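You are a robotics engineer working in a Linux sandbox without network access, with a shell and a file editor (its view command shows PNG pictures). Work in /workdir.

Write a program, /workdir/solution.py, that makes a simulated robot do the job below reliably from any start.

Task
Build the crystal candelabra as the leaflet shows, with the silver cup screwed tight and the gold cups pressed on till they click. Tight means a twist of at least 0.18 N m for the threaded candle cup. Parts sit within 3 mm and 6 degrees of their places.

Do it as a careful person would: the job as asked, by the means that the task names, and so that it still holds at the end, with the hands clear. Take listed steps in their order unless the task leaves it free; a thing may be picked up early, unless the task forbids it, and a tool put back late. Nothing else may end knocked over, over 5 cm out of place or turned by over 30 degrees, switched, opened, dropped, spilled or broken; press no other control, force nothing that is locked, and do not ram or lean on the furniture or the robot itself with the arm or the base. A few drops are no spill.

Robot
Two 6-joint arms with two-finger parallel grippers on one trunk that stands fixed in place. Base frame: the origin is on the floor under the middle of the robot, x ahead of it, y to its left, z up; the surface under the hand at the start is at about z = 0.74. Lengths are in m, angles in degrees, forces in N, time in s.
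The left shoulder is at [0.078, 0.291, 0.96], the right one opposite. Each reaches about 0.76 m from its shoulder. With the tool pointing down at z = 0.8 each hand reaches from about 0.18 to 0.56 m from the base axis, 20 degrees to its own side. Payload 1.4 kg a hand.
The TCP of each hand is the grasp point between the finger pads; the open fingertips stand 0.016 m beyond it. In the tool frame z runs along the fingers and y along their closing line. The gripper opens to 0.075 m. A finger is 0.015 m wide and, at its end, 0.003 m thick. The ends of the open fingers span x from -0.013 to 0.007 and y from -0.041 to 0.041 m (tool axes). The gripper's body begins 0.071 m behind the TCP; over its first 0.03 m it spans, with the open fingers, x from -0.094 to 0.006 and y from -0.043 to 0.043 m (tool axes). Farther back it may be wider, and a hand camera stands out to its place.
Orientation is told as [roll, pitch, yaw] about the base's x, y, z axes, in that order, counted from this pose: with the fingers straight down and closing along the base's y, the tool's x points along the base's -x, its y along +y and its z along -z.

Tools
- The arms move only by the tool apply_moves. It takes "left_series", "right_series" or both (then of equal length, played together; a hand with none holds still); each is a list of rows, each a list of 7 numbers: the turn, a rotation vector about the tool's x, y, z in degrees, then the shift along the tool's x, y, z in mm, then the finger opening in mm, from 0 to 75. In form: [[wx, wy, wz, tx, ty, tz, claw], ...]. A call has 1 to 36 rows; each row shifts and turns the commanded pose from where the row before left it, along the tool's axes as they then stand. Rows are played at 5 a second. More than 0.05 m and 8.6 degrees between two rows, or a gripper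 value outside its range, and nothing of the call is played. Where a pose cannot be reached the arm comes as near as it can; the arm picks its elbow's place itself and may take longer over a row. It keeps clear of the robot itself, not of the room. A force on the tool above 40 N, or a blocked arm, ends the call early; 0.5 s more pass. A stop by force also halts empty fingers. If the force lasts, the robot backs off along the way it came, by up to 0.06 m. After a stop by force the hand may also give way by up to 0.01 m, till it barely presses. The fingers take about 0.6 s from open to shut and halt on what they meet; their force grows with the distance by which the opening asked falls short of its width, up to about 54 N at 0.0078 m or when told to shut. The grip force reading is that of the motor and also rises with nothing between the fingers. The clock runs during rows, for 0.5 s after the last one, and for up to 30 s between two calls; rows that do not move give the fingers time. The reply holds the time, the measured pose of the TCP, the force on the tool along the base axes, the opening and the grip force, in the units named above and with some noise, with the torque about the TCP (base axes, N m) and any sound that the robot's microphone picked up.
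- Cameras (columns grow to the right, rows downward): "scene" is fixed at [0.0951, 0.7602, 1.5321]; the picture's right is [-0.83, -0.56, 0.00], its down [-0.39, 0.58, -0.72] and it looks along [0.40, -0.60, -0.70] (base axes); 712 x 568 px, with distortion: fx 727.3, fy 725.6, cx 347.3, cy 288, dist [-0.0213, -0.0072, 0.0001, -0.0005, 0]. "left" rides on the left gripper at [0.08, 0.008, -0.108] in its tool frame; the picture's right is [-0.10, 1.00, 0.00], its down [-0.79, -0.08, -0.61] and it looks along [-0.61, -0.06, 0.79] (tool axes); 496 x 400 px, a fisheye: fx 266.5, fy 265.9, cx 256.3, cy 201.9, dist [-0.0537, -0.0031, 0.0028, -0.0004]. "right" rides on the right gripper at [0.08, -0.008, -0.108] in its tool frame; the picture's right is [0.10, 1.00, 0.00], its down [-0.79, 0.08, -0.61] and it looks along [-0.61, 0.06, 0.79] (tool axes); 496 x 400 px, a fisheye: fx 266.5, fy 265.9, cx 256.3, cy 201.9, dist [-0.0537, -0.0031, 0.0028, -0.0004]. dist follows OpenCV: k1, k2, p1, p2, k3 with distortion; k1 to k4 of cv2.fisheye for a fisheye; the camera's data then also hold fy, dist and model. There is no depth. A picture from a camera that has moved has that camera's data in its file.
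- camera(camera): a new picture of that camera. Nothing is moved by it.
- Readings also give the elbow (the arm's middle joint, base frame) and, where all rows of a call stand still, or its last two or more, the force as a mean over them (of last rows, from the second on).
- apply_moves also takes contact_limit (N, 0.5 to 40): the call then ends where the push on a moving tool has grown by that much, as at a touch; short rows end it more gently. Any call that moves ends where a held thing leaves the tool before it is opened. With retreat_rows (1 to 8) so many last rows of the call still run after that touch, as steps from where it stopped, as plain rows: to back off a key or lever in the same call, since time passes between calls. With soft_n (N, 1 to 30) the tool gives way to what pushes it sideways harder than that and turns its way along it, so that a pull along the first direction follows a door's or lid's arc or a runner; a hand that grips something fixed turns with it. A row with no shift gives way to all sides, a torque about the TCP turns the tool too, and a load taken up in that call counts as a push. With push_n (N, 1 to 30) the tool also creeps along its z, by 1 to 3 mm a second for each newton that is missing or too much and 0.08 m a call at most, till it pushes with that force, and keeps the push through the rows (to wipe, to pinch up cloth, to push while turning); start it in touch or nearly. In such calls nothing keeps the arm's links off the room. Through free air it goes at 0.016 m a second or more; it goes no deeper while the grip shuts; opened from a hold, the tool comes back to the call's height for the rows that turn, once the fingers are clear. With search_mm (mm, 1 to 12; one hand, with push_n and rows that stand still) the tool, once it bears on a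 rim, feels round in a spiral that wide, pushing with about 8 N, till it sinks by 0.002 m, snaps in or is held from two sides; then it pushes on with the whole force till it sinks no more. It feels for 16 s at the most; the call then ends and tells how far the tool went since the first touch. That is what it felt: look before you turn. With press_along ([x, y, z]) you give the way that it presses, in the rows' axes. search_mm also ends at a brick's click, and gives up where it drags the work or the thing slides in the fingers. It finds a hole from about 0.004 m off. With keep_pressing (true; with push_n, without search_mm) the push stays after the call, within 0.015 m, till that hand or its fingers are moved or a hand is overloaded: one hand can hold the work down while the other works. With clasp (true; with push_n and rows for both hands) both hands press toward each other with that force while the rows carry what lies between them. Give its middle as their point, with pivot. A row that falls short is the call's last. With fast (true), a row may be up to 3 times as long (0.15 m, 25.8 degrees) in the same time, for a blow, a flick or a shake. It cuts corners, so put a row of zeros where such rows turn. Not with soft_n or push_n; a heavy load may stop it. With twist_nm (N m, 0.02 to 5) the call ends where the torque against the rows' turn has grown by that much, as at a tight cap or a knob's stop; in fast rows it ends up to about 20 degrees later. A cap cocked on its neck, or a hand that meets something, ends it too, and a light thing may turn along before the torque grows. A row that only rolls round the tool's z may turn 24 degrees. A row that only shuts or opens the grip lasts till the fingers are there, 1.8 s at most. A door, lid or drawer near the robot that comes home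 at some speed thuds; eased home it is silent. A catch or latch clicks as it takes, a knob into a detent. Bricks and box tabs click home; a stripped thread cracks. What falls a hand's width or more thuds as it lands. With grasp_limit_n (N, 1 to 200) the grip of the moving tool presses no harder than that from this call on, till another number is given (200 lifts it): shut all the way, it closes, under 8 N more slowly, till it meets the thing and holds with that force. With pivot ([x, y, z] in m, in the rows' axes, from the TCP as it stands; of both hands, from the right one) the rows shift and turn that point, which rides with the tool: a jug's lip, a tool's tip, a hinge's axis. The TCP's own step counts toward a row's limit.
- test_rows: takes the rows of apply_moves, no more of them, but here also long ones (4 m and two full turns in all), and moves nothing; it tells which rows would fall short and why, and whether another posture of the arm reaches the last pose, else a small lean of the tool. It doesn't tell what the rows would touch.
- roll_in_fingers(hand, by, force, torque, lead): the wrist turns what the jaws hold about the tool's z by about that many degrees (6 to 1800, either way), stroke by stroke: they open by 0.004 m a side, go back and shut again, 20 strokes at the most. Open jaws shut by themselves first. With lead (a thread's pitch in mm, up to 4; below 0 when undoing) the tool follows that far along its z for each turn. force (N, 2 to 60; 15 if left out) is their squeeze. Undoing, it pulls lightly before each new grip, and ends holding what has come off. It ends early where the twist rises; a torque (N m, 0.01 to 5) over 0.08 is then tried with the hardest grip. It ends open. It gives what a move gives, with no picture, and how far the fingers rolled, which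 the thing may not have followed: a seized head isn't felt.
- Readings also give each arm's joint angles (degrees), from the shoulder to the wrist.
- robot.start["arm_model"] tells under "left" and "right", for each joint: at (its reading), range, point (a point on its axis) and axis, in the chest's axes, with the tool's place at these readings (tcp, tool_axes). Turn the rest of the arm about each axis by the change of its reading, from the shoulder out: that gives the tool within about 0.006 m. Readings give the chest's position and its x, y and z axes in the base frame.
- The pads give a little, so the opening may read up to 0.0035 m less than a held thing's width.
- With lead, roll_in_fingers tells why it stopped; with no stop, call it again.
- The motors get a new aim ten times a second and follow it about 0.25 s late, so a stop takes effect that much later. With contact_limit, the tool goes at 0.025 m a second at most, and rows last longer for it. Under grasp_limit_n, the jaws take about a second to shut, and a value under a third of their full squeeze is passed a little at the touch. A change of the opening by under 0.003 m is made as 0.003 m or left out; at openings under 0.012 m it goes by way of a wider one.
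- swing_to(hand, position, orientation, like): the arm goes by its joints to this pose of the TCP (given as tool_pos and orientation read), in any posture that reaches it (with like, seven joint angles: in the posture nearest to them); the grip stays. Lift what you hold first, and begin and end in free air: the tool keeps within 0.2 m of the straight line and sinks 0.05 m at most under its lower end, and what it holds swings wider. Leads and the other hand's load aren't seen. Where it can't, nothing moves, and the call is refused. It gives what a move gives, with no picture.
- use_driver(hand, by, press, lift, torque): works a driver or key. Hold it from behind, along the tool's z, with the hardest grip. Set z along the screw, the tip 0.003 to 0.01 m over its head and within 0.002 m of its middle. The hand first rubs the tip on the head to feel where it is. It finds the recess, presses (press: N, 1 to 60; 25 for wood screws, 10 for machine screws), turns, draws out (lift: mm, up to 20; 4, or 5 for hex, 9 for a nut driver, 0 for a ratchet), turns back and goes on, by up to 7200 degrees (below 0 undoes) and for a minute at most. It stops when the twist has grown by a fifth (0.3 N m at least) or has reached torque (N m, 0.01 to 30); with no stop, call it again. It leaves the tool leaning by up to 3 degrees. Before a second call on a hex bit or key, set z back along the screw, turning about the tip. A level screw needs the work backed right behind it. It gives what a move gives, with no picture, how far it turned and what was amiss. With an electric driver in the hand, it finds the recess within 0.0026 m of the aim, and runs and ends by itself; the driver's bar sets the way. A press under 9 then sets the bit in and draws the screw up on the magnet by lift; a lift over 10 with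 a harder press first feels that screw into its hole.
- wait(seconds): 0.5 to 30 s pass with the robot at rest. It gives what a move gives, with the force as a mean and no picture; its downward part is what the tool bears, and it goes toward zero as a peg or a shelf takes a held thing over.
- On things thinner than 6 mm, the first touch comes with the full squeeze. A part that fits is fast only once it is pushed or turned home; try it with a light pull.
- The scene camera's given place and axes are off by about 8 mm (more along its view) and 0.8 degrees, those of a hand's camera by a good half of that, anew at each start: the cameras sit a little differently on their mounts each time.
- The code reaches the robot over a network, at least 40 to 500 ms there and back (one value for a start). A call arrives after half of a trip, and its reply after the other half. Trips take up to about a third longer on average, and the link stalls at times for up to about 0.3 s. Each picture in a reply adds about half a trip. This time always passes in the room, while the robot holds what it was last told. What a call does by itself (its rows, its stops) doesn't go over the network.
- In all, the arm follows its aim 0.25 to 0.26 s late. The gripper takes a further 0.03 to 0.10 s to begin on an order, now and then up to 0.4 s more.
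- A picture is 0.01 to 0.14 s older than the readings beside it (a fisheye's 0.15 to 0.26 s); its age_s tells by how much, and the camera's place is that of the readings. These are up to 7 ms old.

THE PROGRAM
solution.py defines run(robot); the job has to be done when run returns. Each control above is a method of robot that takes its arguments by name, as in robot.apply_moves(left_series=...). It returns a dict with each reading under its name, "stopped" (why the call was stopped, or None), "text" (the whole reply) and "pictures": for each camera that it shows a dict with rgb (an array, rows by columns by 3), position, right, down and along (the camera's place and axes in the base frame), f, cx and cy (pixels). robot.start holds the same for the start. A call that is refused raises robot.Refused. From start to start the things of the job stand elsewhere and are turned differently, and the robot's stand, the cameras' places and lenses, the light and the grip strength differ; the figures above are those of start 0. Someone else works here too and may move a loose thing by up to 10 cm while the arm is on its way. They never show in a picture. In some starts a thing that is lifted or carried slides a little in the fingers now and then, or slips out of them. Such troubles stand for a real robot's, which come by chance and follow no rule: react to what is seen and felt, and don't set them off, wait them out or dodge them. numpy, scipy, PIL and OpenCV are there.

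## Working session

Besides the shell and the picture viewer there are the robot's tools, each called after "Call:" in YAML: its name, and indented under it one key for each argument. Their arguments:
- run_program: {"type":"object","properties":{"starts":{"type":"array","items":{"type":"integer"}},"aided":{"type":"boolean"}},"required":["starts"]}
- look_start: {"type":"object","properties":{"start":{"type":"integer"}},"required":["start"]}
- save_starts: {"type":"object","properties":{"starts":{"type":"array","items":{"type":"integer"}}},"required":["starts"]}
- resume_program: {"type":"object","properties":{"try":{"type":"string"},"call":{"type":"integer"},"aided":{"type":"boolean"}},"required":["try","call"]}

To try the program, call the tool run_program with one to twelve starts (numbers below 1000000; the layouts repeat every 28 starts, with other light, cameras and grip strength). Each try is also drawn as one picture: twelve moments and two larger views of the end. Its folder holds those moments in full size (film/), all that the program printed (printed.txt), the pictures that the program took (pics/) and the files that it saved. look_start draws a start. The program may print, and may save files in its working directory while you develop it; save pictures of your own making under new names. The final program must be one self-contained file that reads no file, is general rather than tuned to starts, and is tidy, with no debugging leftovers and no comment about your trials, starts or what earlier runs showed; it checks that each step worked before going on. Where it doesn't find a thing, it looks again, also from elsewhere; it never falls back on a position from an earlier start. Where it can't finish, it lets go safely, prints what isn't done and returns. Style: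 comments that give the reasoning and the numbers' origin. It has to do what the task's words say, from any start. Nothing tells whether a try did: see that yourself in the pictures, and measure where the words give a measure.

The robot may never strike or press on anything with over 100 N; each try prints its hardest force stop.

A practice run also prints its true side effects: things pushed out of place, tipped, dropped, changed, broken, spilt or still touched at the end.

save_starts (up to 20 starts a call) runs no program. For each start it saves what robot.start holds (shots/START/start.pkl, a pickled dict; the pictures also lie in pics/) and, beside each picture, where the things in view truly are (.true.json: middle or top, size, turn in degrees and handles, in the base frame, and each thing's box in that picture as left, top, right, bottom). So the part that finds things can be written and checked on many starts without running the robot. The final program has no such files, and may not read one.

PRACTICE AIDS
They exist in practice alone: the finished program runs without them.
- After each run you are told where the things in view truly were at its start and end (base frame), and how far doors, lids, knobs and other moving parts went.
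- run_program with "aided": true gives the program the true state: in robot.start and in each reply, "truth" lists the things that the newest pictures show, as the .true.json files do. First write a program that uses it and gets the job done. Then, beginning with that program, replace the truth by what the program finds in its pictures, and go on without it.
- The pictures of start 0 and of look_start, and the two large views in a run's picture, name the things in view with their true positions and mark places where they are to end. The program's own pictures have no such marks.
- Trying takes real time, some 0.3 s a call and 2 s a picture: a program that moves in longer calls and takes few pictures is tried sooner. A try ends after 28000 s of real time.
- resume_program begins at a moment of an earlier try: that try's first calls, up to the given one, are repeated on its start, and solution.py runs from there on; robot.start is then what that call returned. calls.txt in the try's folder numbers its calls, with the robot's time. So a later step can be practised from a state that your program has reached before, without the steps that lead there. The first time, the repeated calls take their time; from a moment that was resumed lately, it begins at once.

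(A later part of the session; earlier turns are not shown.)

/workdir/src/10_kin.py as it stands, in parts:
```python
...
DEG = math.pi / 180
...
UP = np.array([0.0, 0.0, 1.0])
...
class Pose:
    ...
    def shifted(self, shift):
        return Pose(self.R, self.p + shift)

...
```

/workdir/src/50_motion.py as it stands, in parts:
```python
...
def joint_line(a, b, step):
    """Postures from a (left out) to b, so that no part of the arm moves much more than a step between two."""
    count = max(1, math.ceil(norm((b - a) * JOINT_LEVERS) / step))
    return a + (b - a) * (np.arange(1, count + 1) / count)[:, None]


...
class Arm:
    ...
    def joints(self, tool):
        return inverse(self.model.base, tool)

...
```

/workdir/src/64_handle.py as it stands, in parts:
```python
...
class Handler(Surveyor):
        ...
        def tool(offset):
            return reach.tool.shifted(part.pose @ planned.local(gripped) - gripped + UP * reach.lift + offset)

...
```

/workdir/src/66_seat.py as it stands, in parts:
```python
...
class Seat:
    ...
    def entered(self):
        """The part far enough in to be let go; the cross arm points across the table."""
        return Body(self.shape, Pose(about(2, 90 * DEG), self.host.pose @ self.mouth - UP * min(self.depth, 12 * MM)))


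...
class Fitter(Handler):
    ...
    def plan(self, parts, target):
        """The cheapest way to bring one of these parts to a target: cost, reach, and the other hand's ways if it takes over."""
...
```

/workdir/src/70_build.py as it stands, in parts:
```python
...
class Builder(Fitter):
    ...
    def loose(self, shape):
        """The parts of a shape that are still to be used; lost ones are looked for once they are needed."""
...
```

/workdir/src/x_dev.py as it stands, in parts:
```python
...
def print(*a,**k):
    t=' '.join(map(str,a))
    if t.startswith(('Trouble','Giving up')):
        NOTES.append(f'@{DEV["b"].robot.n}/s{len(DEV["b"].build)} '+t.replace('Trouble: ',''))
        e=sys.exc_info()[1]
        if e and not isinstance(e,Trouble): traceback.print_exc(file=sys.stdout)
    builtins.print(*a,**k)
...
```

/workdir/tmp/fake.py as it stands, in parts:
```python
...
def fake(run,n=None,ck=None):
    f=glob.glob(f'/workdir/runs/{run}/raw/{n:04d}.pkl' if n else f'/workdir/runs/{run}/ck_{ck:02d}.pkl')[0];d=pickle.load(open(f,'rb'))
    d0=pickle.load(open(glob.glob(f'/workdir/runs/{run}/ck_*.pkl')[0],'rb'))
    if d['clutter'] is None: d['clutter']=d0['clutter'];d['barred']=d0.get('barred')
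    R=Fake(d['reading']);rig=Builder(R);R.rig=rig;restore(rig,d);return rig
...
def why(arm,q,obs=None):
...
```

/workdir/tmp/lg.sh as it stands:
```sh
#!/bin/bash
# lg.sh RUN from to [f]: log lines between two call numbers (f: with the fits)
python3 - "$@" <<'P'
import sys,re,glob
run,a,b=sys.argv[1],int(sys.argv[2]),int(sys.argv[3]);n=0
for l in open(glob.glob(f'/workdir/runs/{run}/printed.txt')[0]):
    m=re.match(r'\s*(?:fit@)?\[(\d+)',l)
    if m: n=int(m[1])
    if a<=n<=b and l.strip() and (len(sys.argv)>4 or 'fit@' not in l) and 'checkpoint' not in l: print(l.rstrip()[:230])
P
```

Call:
run_program:
  starts: [11,12,13,14,15,16]

```text
start 11: the program ran to its end; ended at 1458 s after 906 calls; force stops 0; side effects: none; picture: runs/041_start11/film.png
truly, at the start (base frame, m): candelabra foot middle [0.33, -0.008, 0.825], turned 11.0 degrees; large crystal ball middle [0.576, 0.415, 0.757], turned 69.0 degrees; spacer ring middle [0.617, 0.526, 0.747], turned 39.0 degrees; large crystal ball middle [0.367, 0.13, 0.757], turned -55.0 degrees; cross arm middle [0.261, 0.369, 0.761], turned -102.0 degrees; small crystal ball middle [0.437, 0.165, 0.755], turned 169.0 degrees; drip dish middle [0.207, 0.051, 0.746], turned -4.0 degrees; drip dish middle [0.258, -0.288, 0.746], turned 132.0 degrees; drip dish middle [0.328, -0.19, 0.746], turned -36.0 degrees; taper candle middle [0.457, -0.142, 0.798], turned -88.0 degrees; taper candle middle [0.459, -0.204, 0.798], turned -88.0 degrees; taper candle middle [0.46, -0.266, 0.798], turned -88.0 degrees; crystal drop middle [0.385, 0.34, 0.746], turned 159.0 degrees; crystal drop middle [0.636, 0.415, 0.746], turned -171.0 degrees; crystal drop middle [0.267, 0.546, 0.746], turned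 -99.0 degrees; crystal drop middle [0.517, 0.105, 0.746], turned 176.0 degrees
truly, at the end (base frame, m): candelabra foot middle [0.317, 0.124, 0.825], turned 36.0 degrees; large crystal ball middle [0.317, 0.124, 0.783], turned 19.0 degrees; spacer ring middle [0.317, 0.124, 0.807], turned -13.0 degrees; large crystal ball middle [0.317, 0.124, 0.831], turned -4.0 degrees; cross arm middle [0.317, 0.124, 0.869], turned -93.0 degrees; small crystal ball middle [0.317, 0.125, 0.879], turned 175.0 degrees; drip dish middle [0.317, 0.125, 0.9], turned 23.0 degrees; drip dish middle [0.31, 0.004, 0.882], turned 159.0 degrees; drip dish middle [0.324, 0.243, 0.882], turned 12.0 degrees; taper candle middle [0.457, -0.142, 0.798], turned -88.0 degrees; taper candle middle [0.459, -0.204, 0.798], turned -88.0 degrees; taper candle middle [0.46, -0.266, 0.798], turned -88.0 degrees; crystal drop middle [0.32, 0.183, 0.841], turned 106.0 degrees; crystal drop middle [0.256, 0.127, 0.841], turned -169.0 degrees; crystal drop middle [0.313, 0.064, 0.841], turned -62.0 degrees; crystal drop middle [0.376, 0.121, 0.841], turned 55.0 degrees
_____________________________________________________________________________________________________________________________________________________________________________________________________________________________________________________________________________________________________________________________________________________________________________________________________________________________________________________________________________________________________________________________________________________________________________________________________________________________________________________________________________________________________________________________________________________________________________________________________________________________________________________________________________________________________________________________________________________________________________________________________________________________________________________________________________________________________________________________________________________________________________________________________________________________________________________________________________________________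_________________________________________________________________________________________________________________________________________________________________________________________________________________________________________________________________________________________________________________________________________________________________________________________________________________________________________________________________________________________________________________________________________________________________________________________________________________________________________________________________________________________________________________________________________________________________________________
END steps 15 calls 906 t 1457.5 cpu 419 
@343/s3 the large ball does not go onto its place.
@346/s3 the right camera has no view of the work.
@568/s8 out of reach of the left arm.
@904/s15 no free way for the right arm.
@904/s15 no free way for the right arm.
@904/s15 no free way for the right arm.
@904/s15 no free way for the right arm.
@904/s15 no free way for the right arm.
@904/s15 no free way for the right arm.
@904/s15 no free way for the right arm.
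@904/s15 Giving up: 7 tries have failed.

start 12: the program ran to its end; ended at 1172 s after 634 calls; force stops 4, the hardest at 40 N; side effects: none; picture: runs/041_start12/film.png
truly, at the start (base frame, m): candelabra foot middle [0.438, -0.011, 0.825], turned -178.0 degrees; large crystal ball middle [0.442, 0.554, 0.757], turned -89.0 degrees; spacer ring middle [0.362, 0.119, 0.747], turned 87.0 degrees; large crystal ball middle [0.601, 0.175, 0.757], turned -69.0 degrees; cross arm middle [0.333, 0.3, 0.761], turned 80.0 degrees; small crystal ball middle [0.495, 0.174, 0.755], turned -47.0 degrees; drip dish middle [0.425, -0.136, 0.746], turned 40.0 degrees; drip dish middle [0.391, -0.286, 0.746], turned -121.0 degrees; drip dish middle [0.282, 0.0, 0.746], turned 63.0 degrees; taper candle middle [0.553, -0.054, 0.798], turned -87.0 degrees; taper candle middle [0.556, -0.116, 0.798], turned -87.0 degrees; taper candle middle [0.559, -0.178, 0.798], turned -87.0 degrees; crystal drop middle [0.48, 0.348, 0.746], turned -98.0 degrees; crystal drop middle [0.477, 0.429, 0.746], turned -100.0 degrees; crystal drop middle [0.728, 0.402, 0.746], turned -2.0 degrees; crystal drop middle [0.673, 0.398, 0.746], turned -6.0 degrees
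truly, at the end (base frame, m): candelabra foot middle [0.331, -0.02, 0.825], turned -163.0 degrees; large crystal ball middle [0.33, -0.021, 0.783], turned -179.0 degrees; spacer ring middle [0.33, -0.02, 0.807], turned 66.0 degrees; large crystal ball middle [0.331, -0.021, 0.831], turned -99.0 degrees; cross arm middle [0.331, -0.02, 0.869], turned 100.0 degrees; small crystal ball middle [0.495, 0.174, 0.755], turned -47.0 degrees; drip dish middle [0.425, -0.136, 0.746], turned 40.0 degrees; drip dish middle [0.391, -0.286, 0.746], turned -121.0 degrees; drip dish middle [0.467, -0.362, 0.746], turned 19.0 degrees; taper candle middle [0.553, -0.054, 0.798], turned -87.0 degrees; taper candle middle [0.556, -0.116, 0.798], turned -87.0 degrees; taper candle middle [0.559, -0.178, 0.798], turned -87.0 degrees; crystal drop middle [0.385, -0.012, 0.759], turned 2.0 degrees; crystal drop middle [0.391, -0.009, 0.841], turned -22.0 degrees; crystal drop middle [0.729, 0.403, 0.746], turned -4.0 degrees; crystal drop middle [0.32, 0.04, 0.841], turned 124.0 degrees
___________________________________________________________________________________________________________________________________________________________________________________________________________________________________________________________________________________________________________________________________________________________________________________________________________________________________________________________________________________________________________________________________________________________________________________________________________________________________________________________________________________________________________________________________________________________________________________________________________________________________________________________________________________________________________________________________________________________________________________________________________________________________________________________________________________________________________________________________________________________________________________________________________________________________________________________________________________________________________________________________________________________________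____________________________________________________________________________________________
END steps 7 calls 634 t 1172.3 cpu 206 
@363/s5 out of reach of the left arm.
@387/s5 the drop does not show in its place.
@416/s5 the work is no longer where it was.
@488/s6 the drop is no longer where it was.
@501/s6 the drop does not lie quite as was thought.
@511/s6 the left arm was stopped in row 34 (left hand): the force on the tool passed its limit at 40 N (the readings are from after the stop); the commanded pose is now the measured one.
@582/s7 the drop is no longer where it was.
@595/s7 the drop is no longer where it was.
@616/s7 out of reach of the left arm.
@622/s7 the drop does not lie quite as was thought.
@626/s7 the left arm was stopped in row 3 (left hand): the force on the tool passed its limit at 40 N (the readings are from after the stop); the commanded pose is now the measured one.
@627/s7 the left arm was stopped in row 3 (left hand): the force on the tool passed its limit at 40 N (the readings are from after the stop); the commanded pose is now the measured one.
@633/s7 the drop does not lie quite as was thought.
@633/s7 Giving up: 7 tries have failed.

start 13: the program ran to its end; ended at 1617 s after 1044 calls; force stops 0; side effects: none; picture: runs/041_start13/film.png
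truly, at the start (base frame, m): candelabra foot middle [0.514, -0.022, 0.825], turned 54.0 degrees; large crystal ball middle [0.532, 0.133, 0.757], turned 83.0 degrees; spacer ring middle [0.21, 0.066, 0.747], turned 19.0 degrees; large crystal ball middle [0.345, 0.525, 0.757], turned 23.0 degrees; cross arm middle [0.297, 0.282, 0.761], turned -96.0 degrees; small crystal ball middle [0.666, 0.319, 0.755], turned 60.0 degrees; drip dish middle [0.282, -0.194, 0.746], turned 19.0 degrees; drip dish middle [0.292, -0.31, 0.746], turned 101.0 degrees; drip dish middle [0.295, -0.082, 0.746], turned 73.0 degrees; taper candle middle [0.558, -0.181, 0.798], turned -99.0 degrees; taper candle middle [0.548, -0.242, 0.798], turned -99.0 degrees; taper candle middle [0.538, -0.303, 0.798], turned -99.0 degrees; crystal drop middle [0.43, 0.469, 0.746], turned 67.0 degrees; crystal drop middle [0.478, 0.328, 0.746], turned -30.0 degrees; crystal drop middle [0.433, 0.226, 0.746], turned 44.0 degrees; crystal drop middle [0.348, 0.031, 0.746], turned 86.0 degrees
truly, at the end (base frame, m): candelabra foot middle [0.399, 0.153, 0.825], turned 86.0 degrees; large crystal ball middle [0.399, 0.154, 0.783], turned 83.0 degrees; spacer ring middle [0.399, 0.153, 0.807], turned -71.0 degrees; large crystal ball middle [0.399, 0.154, 0.831], turned -39.0 degrees; cross arm middle [0.399, 0.154, 0.869], turned -93.0 degrees; small crystal ball middle [0.398, 0.153, 0.879], turned 39.0 degrees; drip dish middle [0.405, 0.274, 0.882], turned 86.0 degrees; drip dish middle [0.393, 0.034, 0.882], turned 121.0 degrees; drip dish middle [0.398, 0.154, 0.9], turned 109.0 degrees; taper candle middle [0.404, 0.274, 0.947], turned -59.0 degrees; taper candle middle [0.399, 0.153, 0.971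], turned -49.0 degrees; taper candle middle [0.393, 0.033, 0.947], turned -125.0 degrees; crystal drop middle [0.397, 0.094, 0.841], turned 73.0 degrees; crystal drop middle [0.339, 0.157, 0.841], turned 141.0 degrees; crystal drop middle [0.46, 0.151, 0.841], turned 52.0 degrees; crystal drop middle [0.402, 0.214, 0.841], turned 40.0 degrees
2.07] r=[ 0.54 -0.19  0.  ]; gold cup s=0.57 n=401 d=[-0.15  0.68 -0.37] r=[0. 0. 0.]
[1042] locate candle 0.43 [ 0.06 -1.54 -1.7 ] 0.9
The candelabra is built.
_____________________________________________________________________________________________________________________________________________________________________________________________________________________________________________________________________________________________________________________________________________________________________________________________________________________________________________________________________________________________________________________________________________________________________________________________________________________________________________________________________________________________________________________________________________________________________________________________________________________________________________________________________________________________________________________________________________________________________________________________________________________________________________________________________________________________________________________________________________________________________________________________________________________________________________________________________________________________________________________________________________________________________________________________________________________________________________________________________________________________________________________________________________________________________________________________________________________________________________________________________________________________________________________________________________________________________________________________________________________________________________________________________________________________________________________________________________________________________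___________________________________________________________________________________________________________
END steps 19 calls 1044 t 1616.6 cpu 271 
@808/s16 no room for a second hand on the candle.
@809/s16 no room for a second hand on the candle.
@839/s16 no room for a second hand on the candle.
@840/s16 no room for a second hand on the candle.
@857/s16 the candle is no longer where it was.
@1018/s18 the candle does not go onto its place.

start 14: the program ran to its end; ended at 672 s after 441 calls; force stops 0; side effects: none; picture: runs/041_start14/film.png
truly, at the start (base frame, m): candelabra foot middle [0.529, 0.06, 0.825], turned 75.0 degrees; large crystal ball middle [0.479, 0.471, 0.757], turned -131.0 degrees; spacer ring middle [0.623, 0.287, 0.747], turned -85.0 degrees; large crystal ball middle [0.44, 0.208, 0.757], turned -159.0 degrees; cross arm middle [0.325, 0.275, 0.761], turned -90.0 degrees; small crystal ball middle [0.362, -0.036, 0.755], turned 129.0 degrees; drip dish middle [0.392, -0.422, 0.746], turned 160.0 degrees; drip dish middle [0.373, -0.119, 0.746], turned 118.0 degrees; drip dish middle [0.245, -0.139, 0.746], turned -161.0 degrees; taper candle middle [0.572, -0.11, 0.798], turned -107.0 degrees; taper candle middle [0.554, -0.169, 0.798], turned -107.0 degrees; taper candle middle [0.536, -0.228, 0.798], turned -107.0 degrees; crystal drop middle [0.466, 0.367, 0.746], turned -99.0 degrees; crystal drop middle [0.619, 0.365, 0.746], turned 145.0 degrees; crystal drop middle [0.504, 0.2, 0.746], turned 5.0 degrees; crystal drop middle [0.372, 0.047, 0.746], turned 141.0 degrees
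truly, at the end (base frame, m): candelabra foot middle [0.383, 0.073, 0.825], turned 94.0 degrees; large crystal ball middle [0.383, 0.073, 0.783], turned 170.0 degrees; spacer ring middle [0.382, 0.072, 0.807], turned -114.0 degrees; large crystal ball middle [0.383, 0.073, 0.831], turned -179.0 degrees; cross arm middle [0.382, 0.072, 0.869], turned -91.0 degrees; small crystal ball middle [0.362, -0.036, 0.755], turned 129.0 degrees; drip dish middle [0.392, -0.422, 0.746], turned 160.0 degrees; drip dish middle [0.373, -0.119, 0.746], turned 118.0 degrees; drip dish middle [0.245, -0.139, 0.746], turned -161.0 degrees; taper candle middle [0.572, -0.11, 0.798], turned -107.0 degrees; taper candle middle [0.554, -0.169, 0.798], turned -107.0 degrees; taper candle middle [0.536, -0.228, 0.798], turned -107.0 degrees; crystal drop middle [0.382, 0.013, 0.841], turned 119.0 degrees; crystal drop middle [0.323, 0.072, 0.841], turned -20.0 degrees; crystal drop middle [0.442, 0.073, 0.841], turned 57.0 degrees; crystal drop middle [0.383, 0.133, 0.841], turned 114.0 degrees
: no free way for the right arm.
Giving up: 7 tries have failed.
Not done: 1 x small ball, 3 x drip dish, 1 x silver cup, 2 x gold cup, 3 x candle
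________________________________________________________________________________________________________________________________________________________________________________________________________________________________________________________________________________________________________________________________________________________________________________________________________________________________________________________________________________________________________________________________________________________________________________________________________________________________________________________________________________________________________________________________________________________________________________________________________________________________________________________________________________________________________________________________________________________________________________________________________________________________________________________________________________________________________________________________________________________________________________________________________________________________________________________________________________________________________________________________________________________________________________________________________________________________________________________________________________________________________________________________________________________________________________________________________________________________________________________________________________________________________________________________________________________________________________________________________________________________________________________________________________________________________________________________________________________________________________________________________________________________________________________________________________
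END steps 9 calls 441 t 672.3 cpu 284 
@439/s9 no free way for the right arm.
@439/s9 no free way for the right arm.
@439/s9 no free way for the right arm.
@439/s9 no free way for the right arm.
@439/s9 no free way for the right arm.
@439/s9 no free way for the right arm.
@439/s9 no free way for the right arm.
@439/s9 Giving up: 7 tries have failed.

start 15: the program ran to its end; ended at 1427 s after 880 calls; force stops 0; side effects: none; picture: runs/041_start15/film.png
truly, at the start (base frame, m): candelabra foot middle [0.578, -0.078, 0.825], turned 6.0 degrees; large crystal ball middle [0.517, 0.378, 0.757], turned -13.0 degrees; spacer ring middle [0.48, 0.123, 0.747], turned 93.0 degrees; large crystal ball middle [0.613, 0.079, 0.757], turned 118.0 degrees; cross arm middle [0.334, 0.184, 0.761], turned 112.0 degrees; small crystal ball middle [0.721, 0.373, 0.755], turned 40.0 degrees; drip dish middle [0.332, -0.029, 0.746], turned 165.0 degrees; drip dish middle [0.435, -0.028, 0.746], turned -136.0 degrees; drip dish middle [0.34, -0.162, 0.746], turned 69.0 degrees; taper candle middle [0.518, -0.224, 0.798], turned -92.0 degrees; taper candle middle [0.516, -0.286, 0.798], turned -92.0 degrees; taper candle middle [0.513, -0.348, 0.798], turned -92.0 degrees; crystal drop middle [0.523, 0.182, 0.746], turned -55.0 degrees; crystal drop middle [0.539, 0.074, 0.746], turned -5.0 degrees; crystal drop middle [0.49, 0.069, 0.746], turned 9.0 degrees; crystal drop middle [0.698, 0.281, 0.746], turned 160.0 degrees
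truly, at the end (base frame, m): candelabra foot middle [0.314, -0.122, 0.825], turned 20.0 degrees; large crystal ball middle [0.313, -0.122, 0.831], turned -86.0 degrees; spacer ring middle [0.313, -0.122, 0.807], turned 50.0 degrees; large crystal ball middle [0.313, -0.122, 0.783], turned 80.0 degrees; cross arm middle [0.314, -0.123, 0.869], turned 91.0 degrees; small crystal ball middle [0.314, -0.122, 0.879], turned -11.0 degrees; drip dish middle [0.317, -0.242, 0.882], turned 159.0 degrees; drip dish middle [0.313, -0.122, 0.9], turned -157.0 degrees; drip dish middle [0.31, -0.002, 0.882], turned 29.0 degrees; taper candle middle [0.317, -0.242, 0.947], turned -100.0 degrees; taper candle middle [0.311, -0.002, 0.947], turned -40.0 degrees; taper candle middle [0.314, -0.121, 0.971], turned -51.0 degrees; crystal drop middle [0.312, -0.063, 0.841], turned 44.0 degrees; crystal drop middle [0.315, -0.182, 0.841], turned -164.0 degrees; crystal drop middle [0.373, -0.121, 0.841], turned -2.0 degrees; crystal drop middle [0.254, -0.125, 0.841], turned 175.0 degrees
; gold cup s=0.19 n=217 d=[-0.15 -0.07 -0.12] r=[0. 0. 0.]
[878] locate candle 0.58 [ 0.94  0.47 -0.89] 0.8
   fit@[877, 878] foot s=0.41 n=2470 d=[-0.66  0.92 -0.43] r=[0. 0. 0.]; cross arm s=0.40 n=3365 d=[-0.45  0.09 -0.39] r=[0.21 0.36 0.33]
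   fit@[877, 878] candle s=0.53 n=755 d=[-2.18  0.63 -1.5 ] r=[ 0.75 -1.15  0.  ]; gold cup s=0.31 n=393 d=[0.37 0.02 0.  ] r=[0. 0. 0.]
[878] locate candle 0.53 [-1.49  1.3  -1.49] 1.2
The candelabra is built.
________________________________________________________________________________________________________________________________________________________________________________________________________________________________________________________________________________________________________________________________________________________________________________________________________________________________________________________________________________________________________________________________________________________________________________________________________________________________________________________________________________________________________________________________________________________________________________________________________________________________________________________________________________________________________________________________________________________________________________________________________________________________________________________________________________________________________________________________________________________________________________________________________________________________________________________________________________________________________________________________________________________________________________________________________________________________________________________________________________________________________________________________________________________________________________________________________________________________________________________________________________________________________________________________________________________________________________________________________________________________________________________________________________________________________________________________________________________________________________________________________________________________________________________________________________
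END steps 19 calls 880 t 1427.4 cpu 205

start 16: the program ran to its end; ended at 1740 s after 982 calls; force stops 0; side effects: none; picture: runs/041_start16/film.png
truly, at the start (base frame, m): candelabra foot middle [0.513, 0.015, 0.825], turned -88.0 degrees; large crystal ball middle [0.604, 0.162, 0.757], turned -130.0 degrees; spacer ring middle [0.285, -0.064, 0.747], turned 61.0 degrees; large crystal ball middle [0.637, 0.079, 0.757], turned 151.0 degrees; cross arm middle [0.332, 0.244, 0.761], turned -92.0 degrees; small crystal ball middle [0.463, 0.521, 0.755], turned 147.0 degrees; drip dish middle [0.421, -0.126, 0.746], turned -90.0 degrees; drip dish middle [0.391, 0.029, 0.746], turned -105.0 degrees; drip dish middle [0.29, 0.028, 0.746], turned 84.0 degrees; taper candle middle [0.629, -0.149, 0.798], turned -113.0 degrees; taper candle middle [0.605, -0.206, 0.798], turned -113.0 degrees; taper candle middle [0.581, -0.263, 0.798], turned -113.0 degrees; crystal drop middle [0.493, 0.324, 0.746], turned -30.0 degrees; crystal drop middle [0.51, 0.22, 0.746], turned 174.0 degrees; crystal drop middle [0.631, -0.055, 0.746], turned 163.0 degrees; crystal drop middle [0.489, 0.44, 0.746], turned 169.0 degrees
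truly, at the end (base frame, m): candelabra foot middle [0.426, 0.148, 0.825], turned -67.0 degrees; large crystal ball middle [0.426, 0.147, 0.831], turned -162.0 degrees; spacer ring middle [0.426, 0.148, 0.807], turned 100.0 degrees; large crystal ball middle [0.426, 0.147, 0.783], turned 153.0 degrees; cross arm middle [0.426, 0.148, 0.869], turned -91.0 degrees; small crystal ball middle [0.426, 0.148, 0.879], turned 95.0 degrees; drip dish middle [0.427, 0.147, 0.9], turned -60.0 degrees; drip dish middle [0.425, 0.029, 0.882], turned -155.0 degrees; drip dish middle [0.428, 0.269, 0.882], turned 140.0 degrees; taper candle middle [0.429, 0.268, 0.947], turned -69.0 degrees; taper candle middle [0.425, 0.028, 0.947], turned -77.0 degrees; taper candle middle [0.427, 0.147, 0.971], turned -70.0 degrees; crystal drop middle [0.487, 0.147, 0.841], turned 149.0 degrees; crystal drop middle [0.426, 0.089, 0.841], turned 59.0 degrees; crystal drop middle [0.367, 0.148, 0.841], turned 165.0 degrees; crystal drop middle [0.427, 0.209, 0.841], turned 109.0 degrees
dle s=0.38 n=797 d=[-1.01  0.52 -1.55] r=[-1.23  0.17  0.  ]; gold cup s=0.20 n=665 d=[ 0.02 -0.78  0.1 ] r=[0. 0. 0.]
[980] locate candle 0.38 [-1.19  0.15 -1.64] 1.2
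The candelabra is built.
________________________________________________________________________________________________________________________________________________________________________________________________________________________________________________________________________________________________________________________________________________________________________________________________________________________________________________________________________________________________________________________________________________________________________________________________________________________________________________________________________________________________________________________________________________________________________________________________________________________________________________________________________________________________________________________________________________________________________________________________________________________________________________________________________________________________________________________________________________________________________________________________________________________________________________________________________________________________________________________________________________________________________________________________________________________________________________________________________________________________________________________________________________________________________________________________________________________________________________________________________________________________________________________________________________________________________________________________________________________________________________________________________________________________________________________________________________________________________________________________________________________________________________________________________________
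END steps 19 calls 982 t 1739.5 cpu 250 
@568/s12 the drip dish slipped out of the right hand.
@626/s13 the silver cup slipped out of the right hand.
@709/s13 the fingers shut to 23.0 mm on the silver cup.
@891/s17 no room for a second hand on the candle.
@892/s17 no room for a second hand on the candle.
```

```bash
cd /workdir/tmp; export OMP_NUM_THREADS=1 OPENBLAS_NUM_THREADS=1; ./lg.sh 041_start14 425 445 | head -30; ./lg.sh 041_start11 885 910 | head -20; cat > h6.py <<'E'
from fake import *
import time
for run,ck in (('041_start14',9),('041_start11',15)):
    rig=fake(run,ck=ck)
    for a in rig.arms.values(): print(a.hand,a.tool.p,a.tool.axis,a.q/DEG,why(a,a.q))
    seat=rig.seat(ck);c,reach,puts=rig.plan(rig.loose(seat.shape),seat.entered());arm=reach.arm;arm.claw=reach.opening
    print(arm.hand,reach.part.middle,c,puts is None)
    for off in (reach.way+UP*.06,reach.way):
        q=arm.joints(reach.tool.shifted(off));print(q/DEG,why(arm,q))
    for x in joint_line(arm.q,q,0.03): print('  ',why(arm,x))
E
python3 h6.py
```

```text
[431] lined [-0.19 -0.28  3.03] tilt 0.6
[432] lower 6.0 short 2.1 lag [ 0.45  1.09 -1.46] z 115.7
[433] lower 7.1 short -0.4 lag [ 1.07 -0.44 -1.08] z 108.2
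[434] lower 28.7 short 0.7 lag [ 0.95  0.11 -1.81] z 80.2
[439] locate drop 0.45 [ 0.27 -0.86 -0.42] 0.4
##### 9 small ball
[439] TAKE small ball at [ 0.36 -0.04] right cost 2.6 pitch 54 z15 spot [ 3.  11.5] lean 54 lift 0.0
Trouble: no free way for the right arm.
[439] RECOVER 1
[439] TAKE small ball at [ 0.36 -0.04] right cost 2.6 pitch 54 z15 spot [ 3.  11.5] lean 54 lift 0.0
Trouble: no free way for the right arm.
[439] RECOVER 0
[439] TAKE small ball at [ 0.36 -0.04] right cost 2.6 pitch 54 z15 spot [ 3.  11.5] lean 54 lift 0.0
Trouble: no free way for the right arm.
[439] RECOVER 1
[439] TAKE small ball at [ 0.36 -0.04] right cost 2.6 pitch 54 z15 spot [ 3.  11.5] lean 54 lift 0.0
Trouble: no free way for the right arm.
[439] RECOVER 0
[439] TAKE small ball at [ 0.36 -0.04] right cost 2.6 pitch 54 z15 spot [ 3.  11.5] lean 54 lift 0.0
Trouble: no free way for the right arm.
[439] RECOVER 1
[439] TAKE small ball at [ 0.36 -0.04] right cost 2.6 pitch 54 z15 spot [ 3.  11.5] lean 54 lift 0.0
Trouble: no free way for the right arm.
[439] RECOVER 0
[439] TAKE small ball at [ 0.36 -0.04] right cost 2.6 pitch 54 z15 spot [ 3.  11.5] lean 54 lift 0.0
Trouble: no free way for the right arm.
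Giving up: 7 tries have failed.
Not done: 1 x small ball, 3 x drip dish, 1 x silver cup, 2 x gold cup, 3 x candle
______________________________________________________________________________________________________________________________________________________________________________________________________________________________________
END steps 9 calls 441 t 672.3 cpu 284
[891] lined [ 0.27 -0.34  4.84] tilt 0.1
[892] lower 7.8 short 0.0 lag [-2.09  1.17 -1.16] z 146.8
[893] lower 4.5 short 0.8 lag [-2.88  0.16 -1.98] z 143.1
[894] lower 1.3 short 0.1 lag [-2.81  0.26 -2.1 ] z 141.9
   [898] apply_moves: heard: snap
[904] locate gold cup 0.51 [-0.21  0.32 -0.06] 0.5
##### 15 gold cup
[904] TAKE gold cup at [0.47 0.09] right cost 2.6 pitch 132 z25 spot [ 3. 13.] lean 46 lift 0.0
Trouble: no free way for the right arm.
[904] RECOVER 1
[904] TAKE gold cup at [0.47 0.09] right cost 2.6 pitch 132 z25 spot [ 3. 13.] lean 46 lift 0.0
Trouble: no free way for the right arm.
[904] RECOVER 0
[904] TAKE gold cup at [0.47 0.09] right cost 2.6 pitch 132 z25 spot [ 3. 13.] lean 46 lift 0.0
Trouble: no free way for the right arm.
[904] RECOVER 1
[904] TAKE gold cup at [0.47 0.09] right cost 2.6 pitch 132 z25 spot [ 3. 13.] lean 46 lift 0.0
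Trouble: no free way for the right arm.
[904] RECOVER 0
[904] TAKE gold cup at [0.47 0.09] right cost 2.6 pitch 132 z25 spot [ 3. 13.] lean 46 lift 0.0
left [0.31 0.19 0.87] [ 0.18 -0.58 -0.79] [ -1.11   3.08  45.57  28.58 -35.37  -6.06] ([(27.1, 'finger', 'cross arm'), (27.1, 'finger', 'cross arm'), (49.3, 'palm', 'cross arm')], 'slack', 39.0)
right [0.31 0.06 0.9 ] [ 0.32  0.38 -0.86] [55.07 20.95  8.97 31.23 -1.38  5.06] ([(19.2, 'finger', 'drop'), (19.2, 'finger', 'drop'), (28.1, 'finger', 'cross arm')], 'slack', 57.8)
right [ 0.36 -0.04  0.76] 2.6398313840045655 True
[ 54.68  12.59  40.06   0.86 -40.24  40.95] ([(5.7, 'finger', 'cross arm'), (8.7, 'camera', 'trunk'), (8.7, 'finger', 'cross arm')], 'slack', 44.6)
[ 54.95  23.11  44.38 -13.79 -40.4   41.24] ([(8.0, 'camera', 'trunk'), (8.1, 'finger', 'cross arm'), (9.2, 'finger', 'cross arm')], 'slack', 40.2)
   ([(11.5, 'finger', 'drop'), (17.6, 'finger', 'cross arm'), (23.6, 'finger', 'cross arm')], 'slack', 61.3)
   ([(2.3, 'finger', 'drop'), (7.2, 'finger', 'cross arm'), (22.2, 'finger', 'cross arm')], 'slack', 64.8)
   ([(-2.3, 'finger', 'drop'), (-1.5, 'finger', 'cross arm'), (18.9, 'finger', 'cross arm')], 'slack', 67.5)
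   ([(-3.3, 'finger', 'drop'), (-2.6, 'finger', 'cross arm'), (12.8, 'finger', 'cross arm')], 'slack', 64.8)
   ([(-3.0, 'finger', 'drop'), (-0.8, 'finger', 'cross arm'), (8.0, 'finger', 'cross arm')], 'slack', 62.0)
   ([(0.8, 'finger', 'drop'), (2.3, 'finger', 'cross arm'), (7.8, 'finger', 'drop')], 'slack', 59.3)
   ([(4.9, 'finger', 'drop'), (6.4, 'finger', 'cross arm'), (7.4, 'finger', 'cross arm')], 'slack', 56.6)
   ([(5.9, 'finger', 'cross arm'), (9.4, 'camera', 'trunk'), (9.5, 'finger', 'drop')], 'slack', 53.9)
   ([(5.0, 'finger', 'cross arm'), (8.0, 'camera', 'trunk'), (12.4, 'finger', 'drop')], 'slack', 51.1)
   ([(-1.0, 'finger', 'cross arm'), (7.3, 'camera', 'trunk'), (11.0, 'finger', 'cross arm')], 'slack', 48.4)
   ([(-0.0, 'finger', 'cross arm'), (7.1, 'camera', 'trunk'), (10.4, 'finger', 'cross arm')], 'slack', 45.7)
   ([(3.4, 'finger', 'cross arm'), (7.3, 'camera', 'trunk'), (9.9, 'finger', 'cross arm')], 'slack', 43.0)
   ([(8.0, 'camera', 'trunk'), (8.1, 'finger', 'cross arm'), (9.2, 'finger', 'cross arm')], 'slack', 40.2)
left [0.31 0.25 0.95] [ 0.41 -0.09 -0.91] [-12.34 -19.76  37.27  49.02  -0.4   -0.74] ([(18.5, 'finger', 'gold cup'), (18.7, 'finger', 'gold cup'), (19.4, 'finger', 'o.finger')], 'slack', 42.9)
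right [0.36 0.14 0.98] [-0.23  0.8  -0.55] [ 41.89  43.82 -32.62  45.48  48.65 -10.18] ([(33.0, 'finger', 'o.finger'), (36.5, 'palm', 'o.wrist'), (37.2, 'finger', 'o.palm')], 'slack', 36.5)
right [0.47 0.09 0.75] 5.0522966777800615 False
[43.47 36.23  7.03  2.57 -9.3  38.31] ([(-8.6, 'camera', 'drip dish'), (3.2, 'camera', 'cross arm'), (6.7, 'camera', 'drop')], 'slack', 76.0)
[43.52 43.57 10.31 -8.04 -9.33 38.35] ([(4.7, 'camera', 'cross arm'), (6.5, 'finger', 'cross arm'), (8.2, 'camera', 'drop')], 'slack', 74.0)
   ([(27.6, 'finger', 'o.finger'), (31.3, 'finger', 'o.palm'), (33.3, 'finger', 'silver cup')], 'slack', 40.1)
   ([(27.8, 'finger', 'silver cup'), (33.0, 'finger', 'o.finger'), (33.2, 'finger', 'o.palm')], 'slack', 43.8)
   ([(23.3, 'finger', 'silver cup'), (31.7, 'camera', 'drip dish'), (33.8, 'finger', 'drip dish')], 'slack', 47.4)
   ([(19.5, 'finger', 'silver cup'), (24.7, 'camera', 'drip dish'), (29.4, 'finger', 'drip dish')], 'slack', 51.0)
   ([(16.5, 'finger', 'silver cup'), (17.2, 'camera', 'drip dish'), (25.7, 'finger', 'drip dish')], 'slack', 54.6)
   ([(9.3, 'camera', 'drip dish'), (14.1, 'finger', 'silver cup'), (19.2, 'palm', 'silver cup')], 'slack', 58.3)
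   ([(5.0, 'camera', 'drip dish'), (12.7, 'camera', 'cross arm'), (14.1, 'finger', 'silver cup')], 'slack', 61.9)
   ([(-0.2, 'camera', 'drip dish'), (5.2, 'camera', 'cross arm'), (12.5, 'finger', 'drop')], 'slack', 65.5)
   ([(-5.3, 'camera', 'drip dish'), (-2.6, 'camera', 'cross arm'), (8.8, 'finger', 'drop')], 'slack', 69.1)
   ([(-11.3, 'camera', 'drip dish'), (-8.3, 'camera', 'cross arm'), (5.4, 'finger', 'drop')], 'slack', 72.8)
   ([(-9.9, 'camera', 'drip dish'), (-9.1, 'camera', 'cross arm'), (2.4, 'finger', 'drop')], 'slack', 74.0)
   ([(-11.6, 'camera', 'cross arm'), (-3.7, 'camera', 'drip dish'), (-0.3, 'finger', 'drop')], 'slack', 74.0)
   ([(-12.0, 'camera', 'cross arm'), (-1.4, 'finger', 'drop'), (1.7, 'finger', 'cross arm')], 'slack', 74.0)
   ([(-7.1, 'camera', 'cross arm'), (1.3, 'finger', 'cross arm'), (1.7, 'finger', 'drop')], 'slack', 74.0)
   ([(0.2, 'camera', 'cross arm'), (3.4, 'finger', 'cross arm'), (6.2, 'finger', 'drop')], 'slack', 74.0)
   ([(4.7, 'camera', 'cross arm'), (6.5, 'finger', 'cross arm'), (8.2, 'camera', 'drop')], 'slack', 74.0)
```

```bash
cd /workdir/tmp; ./lg.sh 041_start12 345 425 f | cut -c1-200 | head -90
```

```text
   fit@[345, 346] foot s=0.43 n=1061 d=[ 0.59 -0.27  0.8 ] r=[0. 0. 0.]; cross arm s=0.49 n=4185 d=[-0.13 -0.4   0.62] r=[ 0.09 -0.    0.03]
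   fit@[345, 346, 346] drop s=0.53 n=707 d=[-0.25  0.22 -0.63] r=[-4.04  0.56 -0.09]
   fit@[345, 346, 346] drop s=0.47 n=707 d=[-0.04  0.57 -1.3 ] r=[-2.58  0.09 -0.17]
   fit@[345, 346, 346] drop s=0.49 n=701 d=[-0.1   0.4  -0.85] r=[-4.71 -0.36 -0.1 ]
   fit@[345, 346, 346] drop s=0.48 n=701 d=[-0.53 -0.08 -0.08] r=[-3.72  0.57 -0.14]
   fit@[345, 346] drop s=0.54 n=422 d=[-0.32 -0.12  0.03] r=[-0.42  0.21 -0.02]; cross arm s=0.59 n=343 d=[ 0.48  0.13 -0.22] r=[0. 0. 0.]
   fit@[349, 350] drop s=0.57 n=381 d=[1.45 0.76 0.06] r=[ 0.88 -0.86  0.1 ]; cross arm s=0.52 n=483 d=[-0.71 -0.06 -0.09] r=[0. 0. 0.]
   [351] apply_moves: left hand out of reach, approached as far as the arm can: row 2 (row 2: joint 4 at its end (1 is at the shoulder); short by 0.006 m and 3.0 degrees)
   [353] apply_moves: left hand out of reach, approached as far as the arm can: row 2 (row 2: joint 4 at its end (1 is at the shoulder); short by 0.005 m and 3.0 degrees)
   [356] apply_moves: left hand out of reach, approached as far as the arm can: row 1 (row 1: joint 4 at its end (1 is at the shoulder); short by 0.003 m and 1.0 degrees)
[357] lined [ 0.3  -0.64  0.2 ] tilt 1.5
[358] lower 3.2 short -0.2 lag [ 2.84 -1.62  0.4 ] z 114.2
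[359] lower 4.8 short 3.1 lag [ 3.66 -2.54 -2.53] z 112.5
   [360] apply_moves: left hand out of reach, approached as far as the arm can: row 2 (row 2: joint 4 at its end (1 is at the shoulder); short by 0.011 m and 0.0 degrees)
[361] line_up left [-0.  0.  0.]
   fit@[362, 363] foot s=0.39 n=1067 d=[-0.42 -0.42 -0.11] r=[0. 0. 0.]; cross arm s=0.06 n=4225 d=[-0.07  0.09  0.32] r=[-0.44 -0.1  -2.5 ]
   fit@[362, 363, 363] drop s=0.51 n=685 d=[ 0.28  0.26 -0.24] r=[-0.1   0.14  0.02]
   fit@[362, 363, 363] drop s=0.50 n=687 d=[ 0.36  0.58 -0.22] r=[-0.32 -0.32 -0.05]
   fit@[362, 363, 363] drop s=0.50 n=687 d=[ 0.27  0.39 -0.28] r=[-1.15  0.17 -0.02]
   fit@[362, 363, 363] drop s=0.50 n=697 d=[ 0.    0.58 -0.18] r=[ 0.7  -1.72 -0.17]
   fit@[362, 363] drop s=0.52 n=410 d=[ 0.   -0.05 -0.05] r=[-0.04  0.03  0.01]; cross arm s=0.08 n=339 d=[-0.09  0.05 -0.02] r=[0. 0. 0.]
Trouble: out of reach of the left arm.
[363] RECOVER 1
   fit@[364] drop s=0.57 n=135 d=[ 0.11  0.07 -0.43] r=[-0.05  0.02  0.  ]
[366] line_up left [0. 0. 0.]
   fit@[368, 369] foot s=0.42 n=699 d=[ 0.39 -0.3   0.22] r=[0. 0. 0.]; cross arm s=0.11 n=2437 d=[-0.03 -0.13 -0.35] r=[-0.4   0.11  1.55]
   fit@[368, 369, 369] drop s=0.50 n=670 d=[ 0.03 -0.36 -0.25] r=[-1.79  0.64  0.28]
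   fit@[368, 369, 369] drop s=0.51 n=677 d=[ 0.26 -0.09 -0.25] r=[-0.33  0.82  0.1 ]
   fit@[368, 369, 369] drop s=0.50 n=676 d=[-0.02 -0.51 -0.2 ] r=[-0.63  0.31  0.11]
   fit@[368, 369, 369] drop s=0.50 n=647 d=[ 0.09  0.01 -0.17] r=[-2.77  0.57  0.38]
   fit@[368, 369] drop s=0.52 n=406 d=[ 0.04 -0.14 -0.06] r=[0.01 0.1  0.01]; cross arm s=0.13 n=283 d=[0.02 0.19 0.01] r=[0. 0. 0.]
   fit@[372, 373] drop s=0.55 n=375 d=[-0.44 -0.11  0.66] r=[-0.17  0.35  0.01]; cross arm s=0.08 n=298 d=[ 0.29 -0.11 -0.18] r=[0. 0. 0.]
[374] lined [-1.13  0.73  2.77] tilt 0.6
[375] lower 5.8 short 0.4 lag [20.08 -8.38 -4.26] z 114.1
[376] lower 5.4 short -1.0 lag [20.89 -8.2  -3.28] z 107.6
[377] lower 36.0 short 3.5 lag [24.38 -9.16 -6.74] z 75.1
   [378] apply_moves: heard: thud
   fit@[381, 382] foot s=0.38 n=779 d=[ 0.33 -0.42  0.06] r=[0. 0. 0.]; cross arm s=0.09 n=2651 d=[0.52 0.51 0.11] r=[-0.15  0.14 -1.96]
   fit@[381, 382] drop s=0.10 n=311 d=[-0.63 -0.06 -0.22] r=[-0.81 -2.7   0.  ]; cross arm s=0.03 n=119 d=[-0.01 -0.06 -0.  ] r=[0. 0. 0.]
[382] locate drop 0.1 [ 0.85 -0.44 -0.18] 2.7
   fit@[386, 387] foot s=0.37 n=1265 d=[ 0.13 -0.51  0.04] r=[0. 0. 0.]; cross arm s=0.10 n=2909 d=[-0.34  0.01 -0.25] r=[-0.7  -0.14 -5.83]
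   fit@[386, 387] drop s=0.04 n=451 d=[-1.07  0.45  3.32] r=[-0.83 -0.75  0.  ]; cross arm s=0.08 n=135 d=[-0.02  0.01 -0.08] r=[0. 0. 0.]
[387] locate drop 0.04 [-0.64 -0.02  3.42] 1.8
[387] NOTSEATED drop
Trouble: the drop does not show in its place.
[387] RECOVER 0
[387] LOOKNEAR [ 0.38 -0.03  0.84] ['drop']
   fit@[391, 394, 397] foot s=0.17 n=5786 d=[-2.27 -0.51  0.  ] r=[0. 0. 0.]
   fit@[391, 394, 397] drip dish s=0.53 n=984 d=[0.4  0.02 0.  ] r=[0. 0. 0.]
[397] regain foot [ 0.32 -0.02  0.82] [0. 0. 1.] 0.36
[397] still lost ['drop']
[397] TAKE drop at [0.46 0.43] left cost 2.0 pitch -36 z52 spot [ 3.  11.5] lean 49 lift 0.0
   fit@[400] candle block s=0.53 n=399 d=[0.47 2.44 0.  ] r=[ 0.   0.  -0.5]
   fit@[400] drop s=0.42 n=198 d=[0.77 2.72 0.  ] r=[0.   0.   0.03]
   fit@[403] candle block s=0.44 n=376 d=[2.3  2.75 0.  ] r=[ 0.    0.   -0.61]
   fit@[403] drop s=0.35 n=192 d=[-0.7   1.08  0.  ] r=[ 0.  0. -1.]
[407] closed True 14.8 lag [-2.89  1.33  1.38]
   fit@[410] drop s=0.32 n=129 d=[-0.31 -0.14 -0.03] r=[-0.15 -0.87  0.13]
[413] line_up left [-0.  0.  0.]
   fit@[415, 416] foot s=0.07 n=1052 d=[ 0.07 -0.33  0.36] r=[0. 0. 0.]; cross arm s=0.06 n=4145 d=[ 0.71 -0.29 -0.  ] r=[-1.3   0.64  5.36]
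Trouble: the work is no longer where it was.
[416] RECOVER 1
[418] SETDOWN drop
[424] set down [0.39 0.29 0.79]
[424] LOOKNEAR [ 0.38 -0.03  0.84] ['drop', 'foot', 'drop']
```

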